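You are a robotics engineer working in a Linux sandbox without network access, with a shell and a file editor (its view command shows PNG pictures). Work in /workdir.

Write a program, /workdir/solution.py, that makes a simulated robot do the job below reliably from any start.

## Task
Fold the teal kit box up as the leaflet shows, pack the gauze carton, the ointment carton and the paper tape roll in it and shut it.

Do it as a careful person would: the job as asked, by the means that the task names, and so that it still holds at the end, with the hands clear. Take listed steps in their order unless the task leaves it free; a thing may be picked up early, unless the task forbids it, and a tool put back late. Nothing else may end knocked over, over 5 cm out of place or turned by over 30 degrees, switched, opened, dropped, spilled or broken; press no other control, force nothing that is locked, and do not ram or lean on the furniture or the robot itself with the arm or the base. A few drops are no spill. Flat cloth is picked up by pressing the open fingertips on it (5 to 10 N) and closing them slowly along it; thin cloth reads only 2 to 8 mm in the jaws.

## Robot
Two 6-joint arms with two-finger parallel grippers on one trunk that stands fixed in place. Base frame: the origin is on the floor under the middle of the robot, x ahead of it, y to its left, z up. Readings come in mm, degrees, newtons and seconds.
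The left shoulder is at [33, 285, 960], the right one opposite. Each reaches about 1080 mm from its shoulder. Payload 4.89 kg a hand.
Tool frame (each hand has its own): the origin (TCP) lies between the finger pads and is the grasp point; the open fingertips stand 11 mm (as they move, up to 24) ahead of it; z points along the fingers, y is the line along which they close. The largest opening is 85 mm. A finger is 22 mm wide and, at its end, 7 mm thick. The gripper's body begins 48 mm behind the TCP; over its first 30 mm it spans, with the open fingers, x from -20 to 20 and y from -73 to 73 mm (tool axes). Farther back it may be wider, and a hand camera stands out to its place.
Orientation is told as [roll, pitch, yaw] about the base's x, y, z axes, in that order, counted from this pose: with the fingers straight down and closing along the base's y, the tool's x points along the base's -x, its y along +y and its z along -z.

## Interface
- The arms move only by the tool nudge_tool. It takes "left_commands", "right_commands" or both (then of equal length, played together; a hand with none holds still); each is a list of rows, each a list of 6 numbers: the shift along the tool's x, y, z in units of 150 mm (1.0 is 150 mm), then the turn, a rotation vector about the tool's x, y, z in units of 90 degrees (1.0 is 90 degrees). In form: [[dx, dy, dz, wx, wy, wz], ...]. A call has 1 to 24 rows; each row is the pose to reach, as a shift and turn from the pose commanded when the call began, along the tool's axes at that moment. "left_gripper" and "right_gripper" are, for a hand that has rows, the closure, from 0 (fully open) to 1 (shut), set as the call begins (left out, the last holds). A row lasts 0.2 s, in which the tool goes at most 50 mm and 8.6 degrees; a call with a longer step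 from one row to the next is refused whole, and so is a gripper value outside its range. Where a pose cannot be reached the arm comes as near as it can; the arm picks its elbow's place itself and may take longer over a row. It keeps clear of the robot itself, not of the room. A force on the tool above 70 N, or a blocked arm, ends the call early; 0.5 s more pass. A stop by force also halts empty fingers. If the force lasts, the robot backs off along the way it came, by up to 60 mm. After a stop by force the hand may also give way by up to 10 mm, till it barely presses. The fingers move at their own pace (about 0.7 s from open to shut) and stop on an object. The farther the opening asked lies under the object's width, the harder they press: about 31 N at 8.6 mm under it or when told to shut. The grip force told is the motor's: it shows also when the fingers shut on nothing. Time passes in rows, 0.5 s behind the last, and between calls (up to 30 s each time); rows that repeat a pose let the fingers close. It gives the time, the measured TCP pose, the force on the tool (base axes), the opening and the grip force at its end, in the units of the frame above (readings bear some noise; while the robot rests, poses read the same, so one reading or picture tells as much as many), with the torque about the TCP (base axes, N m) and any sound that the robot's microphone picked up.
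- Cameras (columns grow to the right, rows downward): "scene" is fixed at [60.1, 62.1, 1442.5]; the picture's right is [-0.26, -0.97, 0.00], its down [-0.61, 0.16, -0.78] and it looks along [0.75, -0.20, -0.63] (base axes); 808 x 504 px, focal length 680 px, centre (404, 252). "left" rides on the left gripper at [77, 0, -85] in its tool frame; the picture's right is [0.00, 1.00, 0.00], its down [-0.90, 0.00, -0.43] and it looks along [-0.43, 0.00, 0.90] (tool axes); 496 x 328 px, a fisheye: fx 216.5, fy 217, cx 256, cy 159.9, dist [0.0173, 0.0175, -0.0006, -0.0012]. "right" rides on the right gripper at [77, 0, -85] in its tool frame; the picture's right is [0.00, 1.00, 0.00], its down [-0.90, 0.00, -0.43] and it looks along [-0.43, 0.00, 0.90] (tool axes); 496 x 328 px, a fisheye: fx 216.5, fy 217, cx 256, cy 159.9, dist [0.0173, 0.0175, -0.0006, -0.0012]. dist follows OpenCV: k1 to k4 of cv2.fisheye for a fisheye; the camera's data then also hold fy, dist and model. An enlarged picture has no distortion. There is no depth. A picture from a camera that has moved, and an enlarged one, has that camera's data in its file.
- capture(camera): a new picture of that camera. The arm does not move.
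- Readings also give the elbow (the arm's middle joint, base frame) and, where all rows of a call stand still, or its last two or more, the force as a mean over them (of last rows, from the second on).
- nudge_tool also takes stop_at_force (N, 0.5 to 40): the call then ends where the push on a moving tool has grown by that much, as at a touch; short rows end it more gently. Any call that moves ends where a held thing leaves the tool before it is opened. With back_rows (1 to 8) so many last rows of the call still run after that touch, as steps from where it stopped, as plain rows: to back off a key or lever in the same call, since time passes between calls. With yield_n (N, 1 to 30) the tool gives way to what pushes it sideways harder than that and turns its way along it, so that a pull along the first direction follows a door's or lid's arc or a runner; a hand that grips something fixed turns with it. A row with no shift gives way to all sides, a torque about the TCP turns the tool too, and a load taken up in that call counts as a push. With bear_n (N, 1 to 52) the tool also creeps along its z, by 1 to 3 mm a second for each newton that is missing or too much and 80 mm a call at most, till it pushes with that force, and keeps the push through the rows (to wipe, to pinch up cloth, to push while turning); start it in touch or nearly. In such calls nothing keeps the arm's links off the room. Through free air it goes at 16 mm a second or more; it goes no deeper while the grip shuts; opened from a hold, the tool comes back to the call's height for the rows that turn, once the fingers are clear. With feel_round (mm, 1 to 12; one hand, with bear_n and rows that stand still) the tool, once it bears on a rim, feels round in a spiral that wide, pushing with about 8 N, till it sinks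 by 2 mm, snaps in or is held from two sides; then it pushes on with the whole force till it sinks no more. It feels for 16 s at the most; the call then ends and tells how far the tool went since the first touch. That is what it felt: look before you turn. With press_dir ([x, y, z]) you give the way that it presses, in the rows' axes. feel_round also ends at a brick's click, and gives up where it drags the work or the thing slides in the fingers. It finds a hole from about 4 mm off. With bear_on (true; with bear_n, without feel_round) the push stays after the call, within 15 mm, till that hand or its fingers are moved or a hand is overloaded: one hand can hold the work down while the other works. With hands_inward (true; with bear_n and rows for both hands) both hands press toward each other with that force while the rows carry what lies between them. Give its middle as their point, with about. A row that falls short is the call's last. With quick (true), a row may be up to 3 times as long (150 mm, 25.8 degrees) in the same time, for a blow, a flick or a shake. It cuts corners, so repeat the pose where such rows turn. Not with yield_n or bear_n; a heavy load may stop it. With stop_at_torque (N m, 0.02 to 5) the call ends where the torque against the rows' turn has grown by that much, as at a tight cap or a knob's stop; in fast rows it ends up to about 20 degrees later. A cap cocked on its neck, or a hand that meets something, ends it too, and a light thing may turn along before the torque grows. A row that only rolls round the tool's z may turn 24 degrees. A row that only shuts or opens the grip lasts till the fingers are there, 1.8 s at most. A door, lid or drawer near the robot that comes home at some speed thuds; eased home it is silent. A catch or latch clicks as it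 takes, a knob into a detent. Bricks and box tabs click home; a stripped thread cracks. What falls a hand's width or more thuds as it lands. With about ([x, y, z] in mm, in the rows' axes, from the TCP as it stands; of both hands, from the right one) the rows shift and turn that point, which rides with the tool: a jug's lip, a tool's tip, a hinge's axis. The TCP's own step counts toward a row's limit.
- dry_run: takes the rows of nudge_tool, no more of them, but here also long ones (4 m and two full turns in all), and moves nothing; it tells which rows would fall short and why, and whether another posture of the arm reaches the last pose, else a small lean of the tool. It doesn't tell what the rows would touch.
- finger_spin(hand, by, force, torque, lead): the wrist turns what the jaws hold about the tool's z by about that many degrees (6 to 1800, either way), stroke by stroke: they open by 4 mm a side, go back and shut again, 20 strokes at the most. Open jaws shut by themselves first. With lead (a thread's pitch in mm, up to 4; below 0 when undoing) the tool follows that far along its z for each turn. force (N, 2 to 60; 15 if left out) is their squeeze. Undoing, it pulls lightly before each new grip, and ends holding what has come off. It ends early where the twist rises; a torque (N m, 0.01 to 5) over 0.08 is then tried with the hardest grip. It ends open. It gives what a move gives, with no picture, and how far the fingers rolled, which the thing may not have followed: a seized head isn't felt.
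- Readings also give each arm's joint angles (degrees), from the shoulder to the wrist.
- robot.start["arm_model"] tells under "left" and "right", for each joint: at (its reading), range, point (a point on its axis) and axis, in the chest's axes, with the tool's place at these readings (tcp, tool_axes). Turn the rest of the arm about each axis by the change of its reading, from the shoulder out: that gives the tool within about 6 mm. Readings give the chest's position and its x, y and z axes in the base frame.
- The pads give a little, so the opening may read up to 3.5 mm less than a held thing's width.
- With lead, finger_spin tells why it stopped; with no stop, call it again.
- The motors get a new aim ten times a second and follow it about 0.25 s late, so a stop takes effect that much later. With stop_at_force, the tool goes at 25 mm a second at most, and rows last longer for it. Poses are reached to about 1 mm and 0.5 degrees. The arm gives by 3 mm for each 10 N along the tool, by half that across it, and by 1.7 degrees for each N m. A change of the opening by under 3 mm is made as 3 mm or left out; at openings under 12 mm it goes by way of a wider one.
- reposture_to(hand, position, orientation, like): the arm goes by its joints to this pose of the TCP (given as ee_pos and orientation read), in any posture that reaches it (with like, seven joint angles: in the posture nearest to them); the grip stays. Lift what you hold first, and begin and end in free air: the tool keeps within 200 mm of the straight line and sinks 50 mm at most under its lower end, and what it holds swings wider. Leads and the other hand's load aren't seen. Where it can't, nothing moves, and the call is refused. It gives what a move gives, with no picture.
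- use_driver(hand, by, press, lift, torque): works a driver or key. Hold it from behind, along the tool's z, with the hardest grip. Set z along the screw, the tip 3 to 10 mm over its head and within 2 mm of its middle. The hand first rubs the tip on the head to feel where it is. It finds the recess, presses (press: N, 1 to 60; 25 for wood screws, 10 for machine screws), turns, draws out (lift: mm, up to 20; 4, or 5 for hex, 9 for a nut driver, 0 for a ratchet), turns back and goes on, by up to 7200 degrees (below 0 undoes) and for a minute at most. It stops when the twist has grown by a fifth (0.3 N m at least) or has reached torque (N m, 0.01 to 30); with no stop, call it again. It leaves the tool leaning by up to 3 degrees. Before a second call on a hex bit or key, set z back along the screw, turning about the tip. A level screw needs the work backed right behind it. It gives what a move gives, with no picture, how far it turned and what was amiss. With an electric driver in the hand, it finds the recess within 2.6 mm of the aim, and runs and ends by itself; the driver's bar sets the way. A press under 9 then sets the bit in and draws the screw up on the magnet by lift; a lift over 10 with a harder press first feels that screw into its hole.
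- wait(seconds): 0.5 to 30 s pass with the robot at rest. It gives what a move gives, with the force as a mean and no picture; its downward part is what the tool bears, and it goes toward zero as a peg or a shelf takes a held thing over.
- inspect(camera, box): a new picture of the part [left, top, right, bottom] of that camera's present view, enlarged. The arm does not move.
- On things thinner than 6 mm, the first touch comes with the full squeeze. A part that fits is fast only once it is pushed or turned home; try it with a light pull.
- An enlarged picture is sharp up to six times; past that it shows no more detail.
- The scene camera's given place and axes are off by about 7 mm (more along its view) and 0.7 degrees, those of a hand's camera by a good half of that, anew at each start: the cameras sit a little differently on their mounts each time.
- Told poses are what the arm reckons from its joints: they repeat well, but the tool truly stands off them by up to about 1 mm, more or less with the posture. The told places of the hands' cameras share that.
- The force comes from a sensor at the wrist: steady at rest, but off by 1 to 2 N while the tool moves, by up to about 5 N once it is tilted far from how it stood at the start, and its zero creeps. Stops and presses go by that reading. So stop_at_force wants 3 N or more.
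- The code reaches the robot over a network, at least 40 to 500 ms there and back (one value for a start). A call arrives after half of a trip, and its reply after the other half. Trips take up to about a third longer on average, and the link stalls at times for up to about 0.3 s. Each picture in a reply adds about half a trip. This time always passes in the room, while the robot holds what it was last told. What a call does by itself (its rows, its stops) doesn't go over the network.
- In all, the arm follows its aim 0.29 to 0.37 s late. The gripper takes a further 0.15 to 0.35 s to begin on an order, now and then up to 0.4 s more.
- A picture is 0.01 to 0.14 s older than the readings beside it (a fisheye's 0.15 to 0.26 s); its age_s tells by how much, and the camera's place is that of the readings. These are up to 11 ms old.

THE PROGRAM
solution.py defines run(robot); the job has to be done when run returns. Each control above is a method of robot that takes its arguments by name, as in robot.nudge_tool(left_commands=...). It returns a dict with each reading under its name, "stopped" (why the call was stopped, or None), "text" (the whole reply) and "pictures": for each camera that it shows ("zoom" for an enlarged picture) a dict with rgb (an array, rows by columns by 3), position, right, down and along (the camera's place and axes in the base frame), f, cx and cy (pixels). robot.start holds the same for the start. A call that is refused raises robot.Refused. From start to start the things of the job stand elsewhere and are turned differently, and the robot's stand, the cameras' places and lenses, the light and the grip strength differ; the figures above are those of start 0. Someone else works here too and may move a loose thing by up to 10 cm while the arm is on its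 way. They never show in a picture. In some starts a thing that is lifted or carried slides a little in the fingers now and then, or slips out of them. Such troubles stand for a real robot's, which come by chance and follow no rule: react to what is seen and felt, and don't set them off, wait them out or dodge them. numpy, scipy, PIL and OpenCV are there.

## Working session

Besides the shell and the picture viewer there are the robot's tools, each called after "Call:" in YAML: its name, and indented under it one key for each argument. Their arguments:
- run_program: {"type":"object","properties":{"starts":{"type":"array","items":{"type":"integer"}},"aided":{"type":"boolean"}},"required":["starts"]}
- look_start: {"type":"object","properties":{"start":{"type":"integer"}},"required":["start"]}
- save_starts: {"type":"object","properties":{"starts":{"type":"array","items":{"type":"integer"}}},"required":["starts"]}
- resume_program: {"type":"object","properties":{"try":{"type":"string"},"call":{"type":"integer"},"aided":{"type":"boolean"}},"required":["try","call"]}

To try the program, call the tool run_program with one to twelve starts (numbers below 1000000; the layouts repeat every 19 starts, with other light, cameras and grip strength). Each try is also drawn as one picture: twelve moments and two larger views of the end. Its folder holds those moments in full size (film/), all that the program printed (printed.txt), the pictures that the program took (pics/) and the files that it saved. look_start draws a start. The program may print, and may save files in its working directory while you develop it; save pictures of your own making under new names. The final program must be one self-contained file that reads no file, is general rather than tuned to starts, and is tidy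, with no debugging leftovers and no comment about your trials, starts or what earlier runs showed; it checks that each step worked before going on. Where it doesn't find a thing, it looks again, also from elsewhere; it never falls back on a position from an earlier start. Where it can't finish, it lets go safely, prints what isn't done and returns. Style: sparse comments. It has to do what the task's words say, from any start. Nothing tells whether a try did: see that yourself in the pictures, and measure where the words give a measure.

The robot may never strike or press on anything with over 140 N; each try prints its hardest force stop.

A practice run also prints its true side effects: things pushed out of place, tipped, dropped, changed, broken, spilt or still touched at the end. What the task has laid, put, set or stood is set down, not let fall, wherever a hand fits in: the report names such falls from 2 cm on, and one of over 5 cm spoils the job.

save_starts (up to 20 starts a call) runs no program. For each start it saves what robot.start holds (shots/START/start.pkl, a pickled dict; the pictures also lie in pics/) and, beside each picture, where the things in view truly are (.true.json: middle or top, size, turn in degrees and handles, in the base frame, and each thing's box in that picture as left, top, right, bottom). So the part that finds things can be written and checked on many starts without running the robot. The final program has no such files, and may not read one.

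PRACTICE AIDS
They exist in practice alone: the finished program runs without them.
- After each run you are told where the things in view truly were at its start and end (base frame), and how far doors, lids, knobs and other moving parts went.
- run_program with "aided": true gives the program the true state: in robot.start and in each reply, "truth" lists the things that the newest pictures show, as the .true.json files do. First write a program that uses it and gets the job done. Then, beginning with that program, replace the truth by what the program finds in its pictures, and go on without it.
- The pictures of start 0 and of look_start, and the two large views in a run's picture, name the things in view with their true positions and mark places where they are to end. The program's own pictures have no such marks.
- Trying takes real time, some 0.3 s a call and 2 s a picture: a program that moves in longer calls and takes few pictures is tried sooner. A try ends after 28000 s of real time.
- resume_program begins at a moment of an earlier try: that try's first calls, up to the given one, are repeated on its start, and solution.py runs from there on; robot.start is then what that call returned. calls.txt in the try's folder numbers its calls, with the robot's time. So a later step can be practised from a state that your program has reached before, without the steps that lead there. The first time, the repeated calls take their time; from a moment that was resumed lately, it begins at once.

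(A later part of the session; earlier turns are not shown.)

View /tmp/both.png

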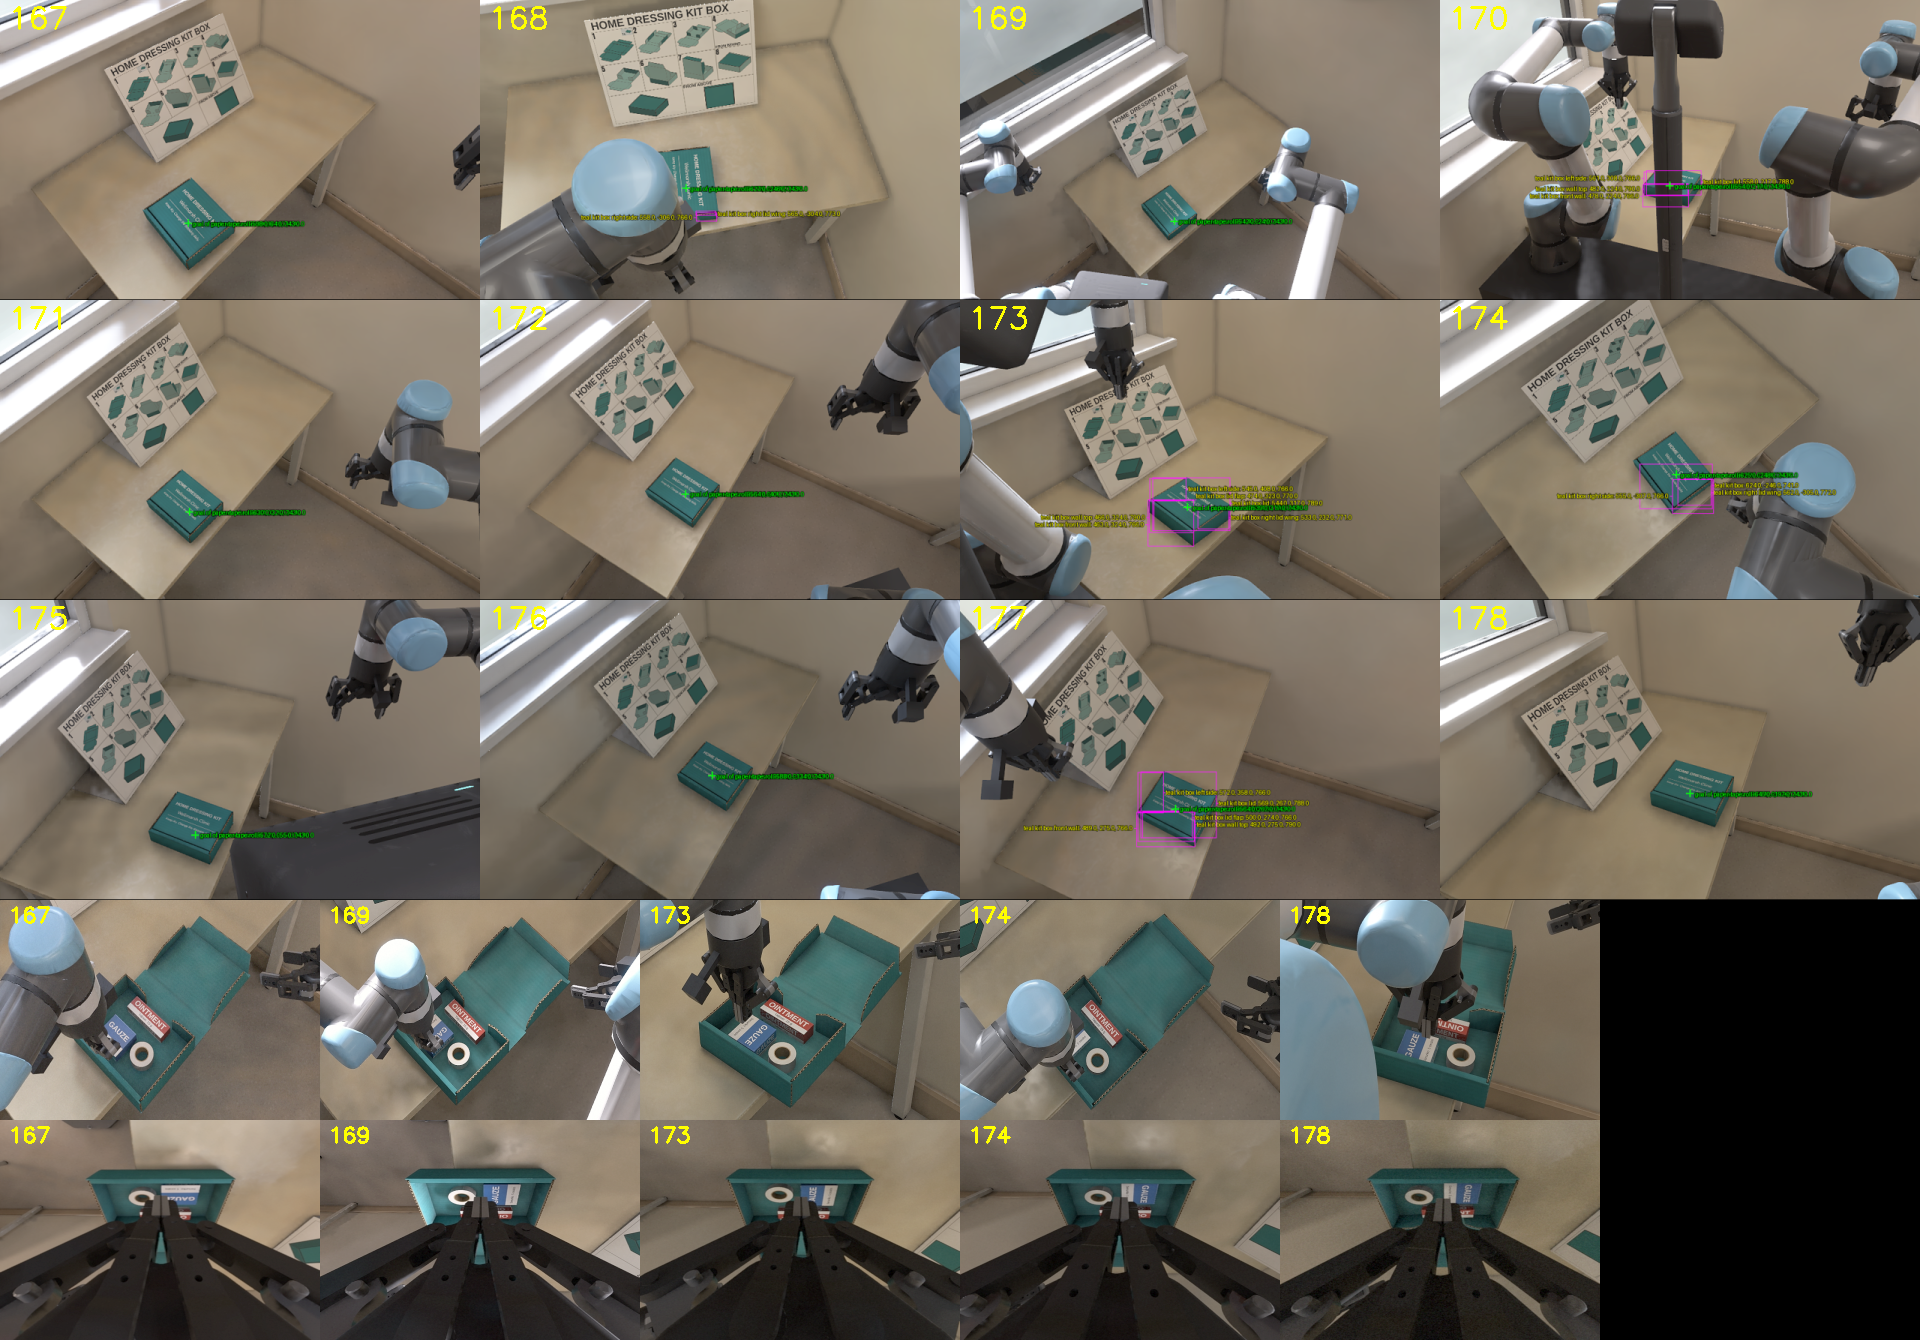

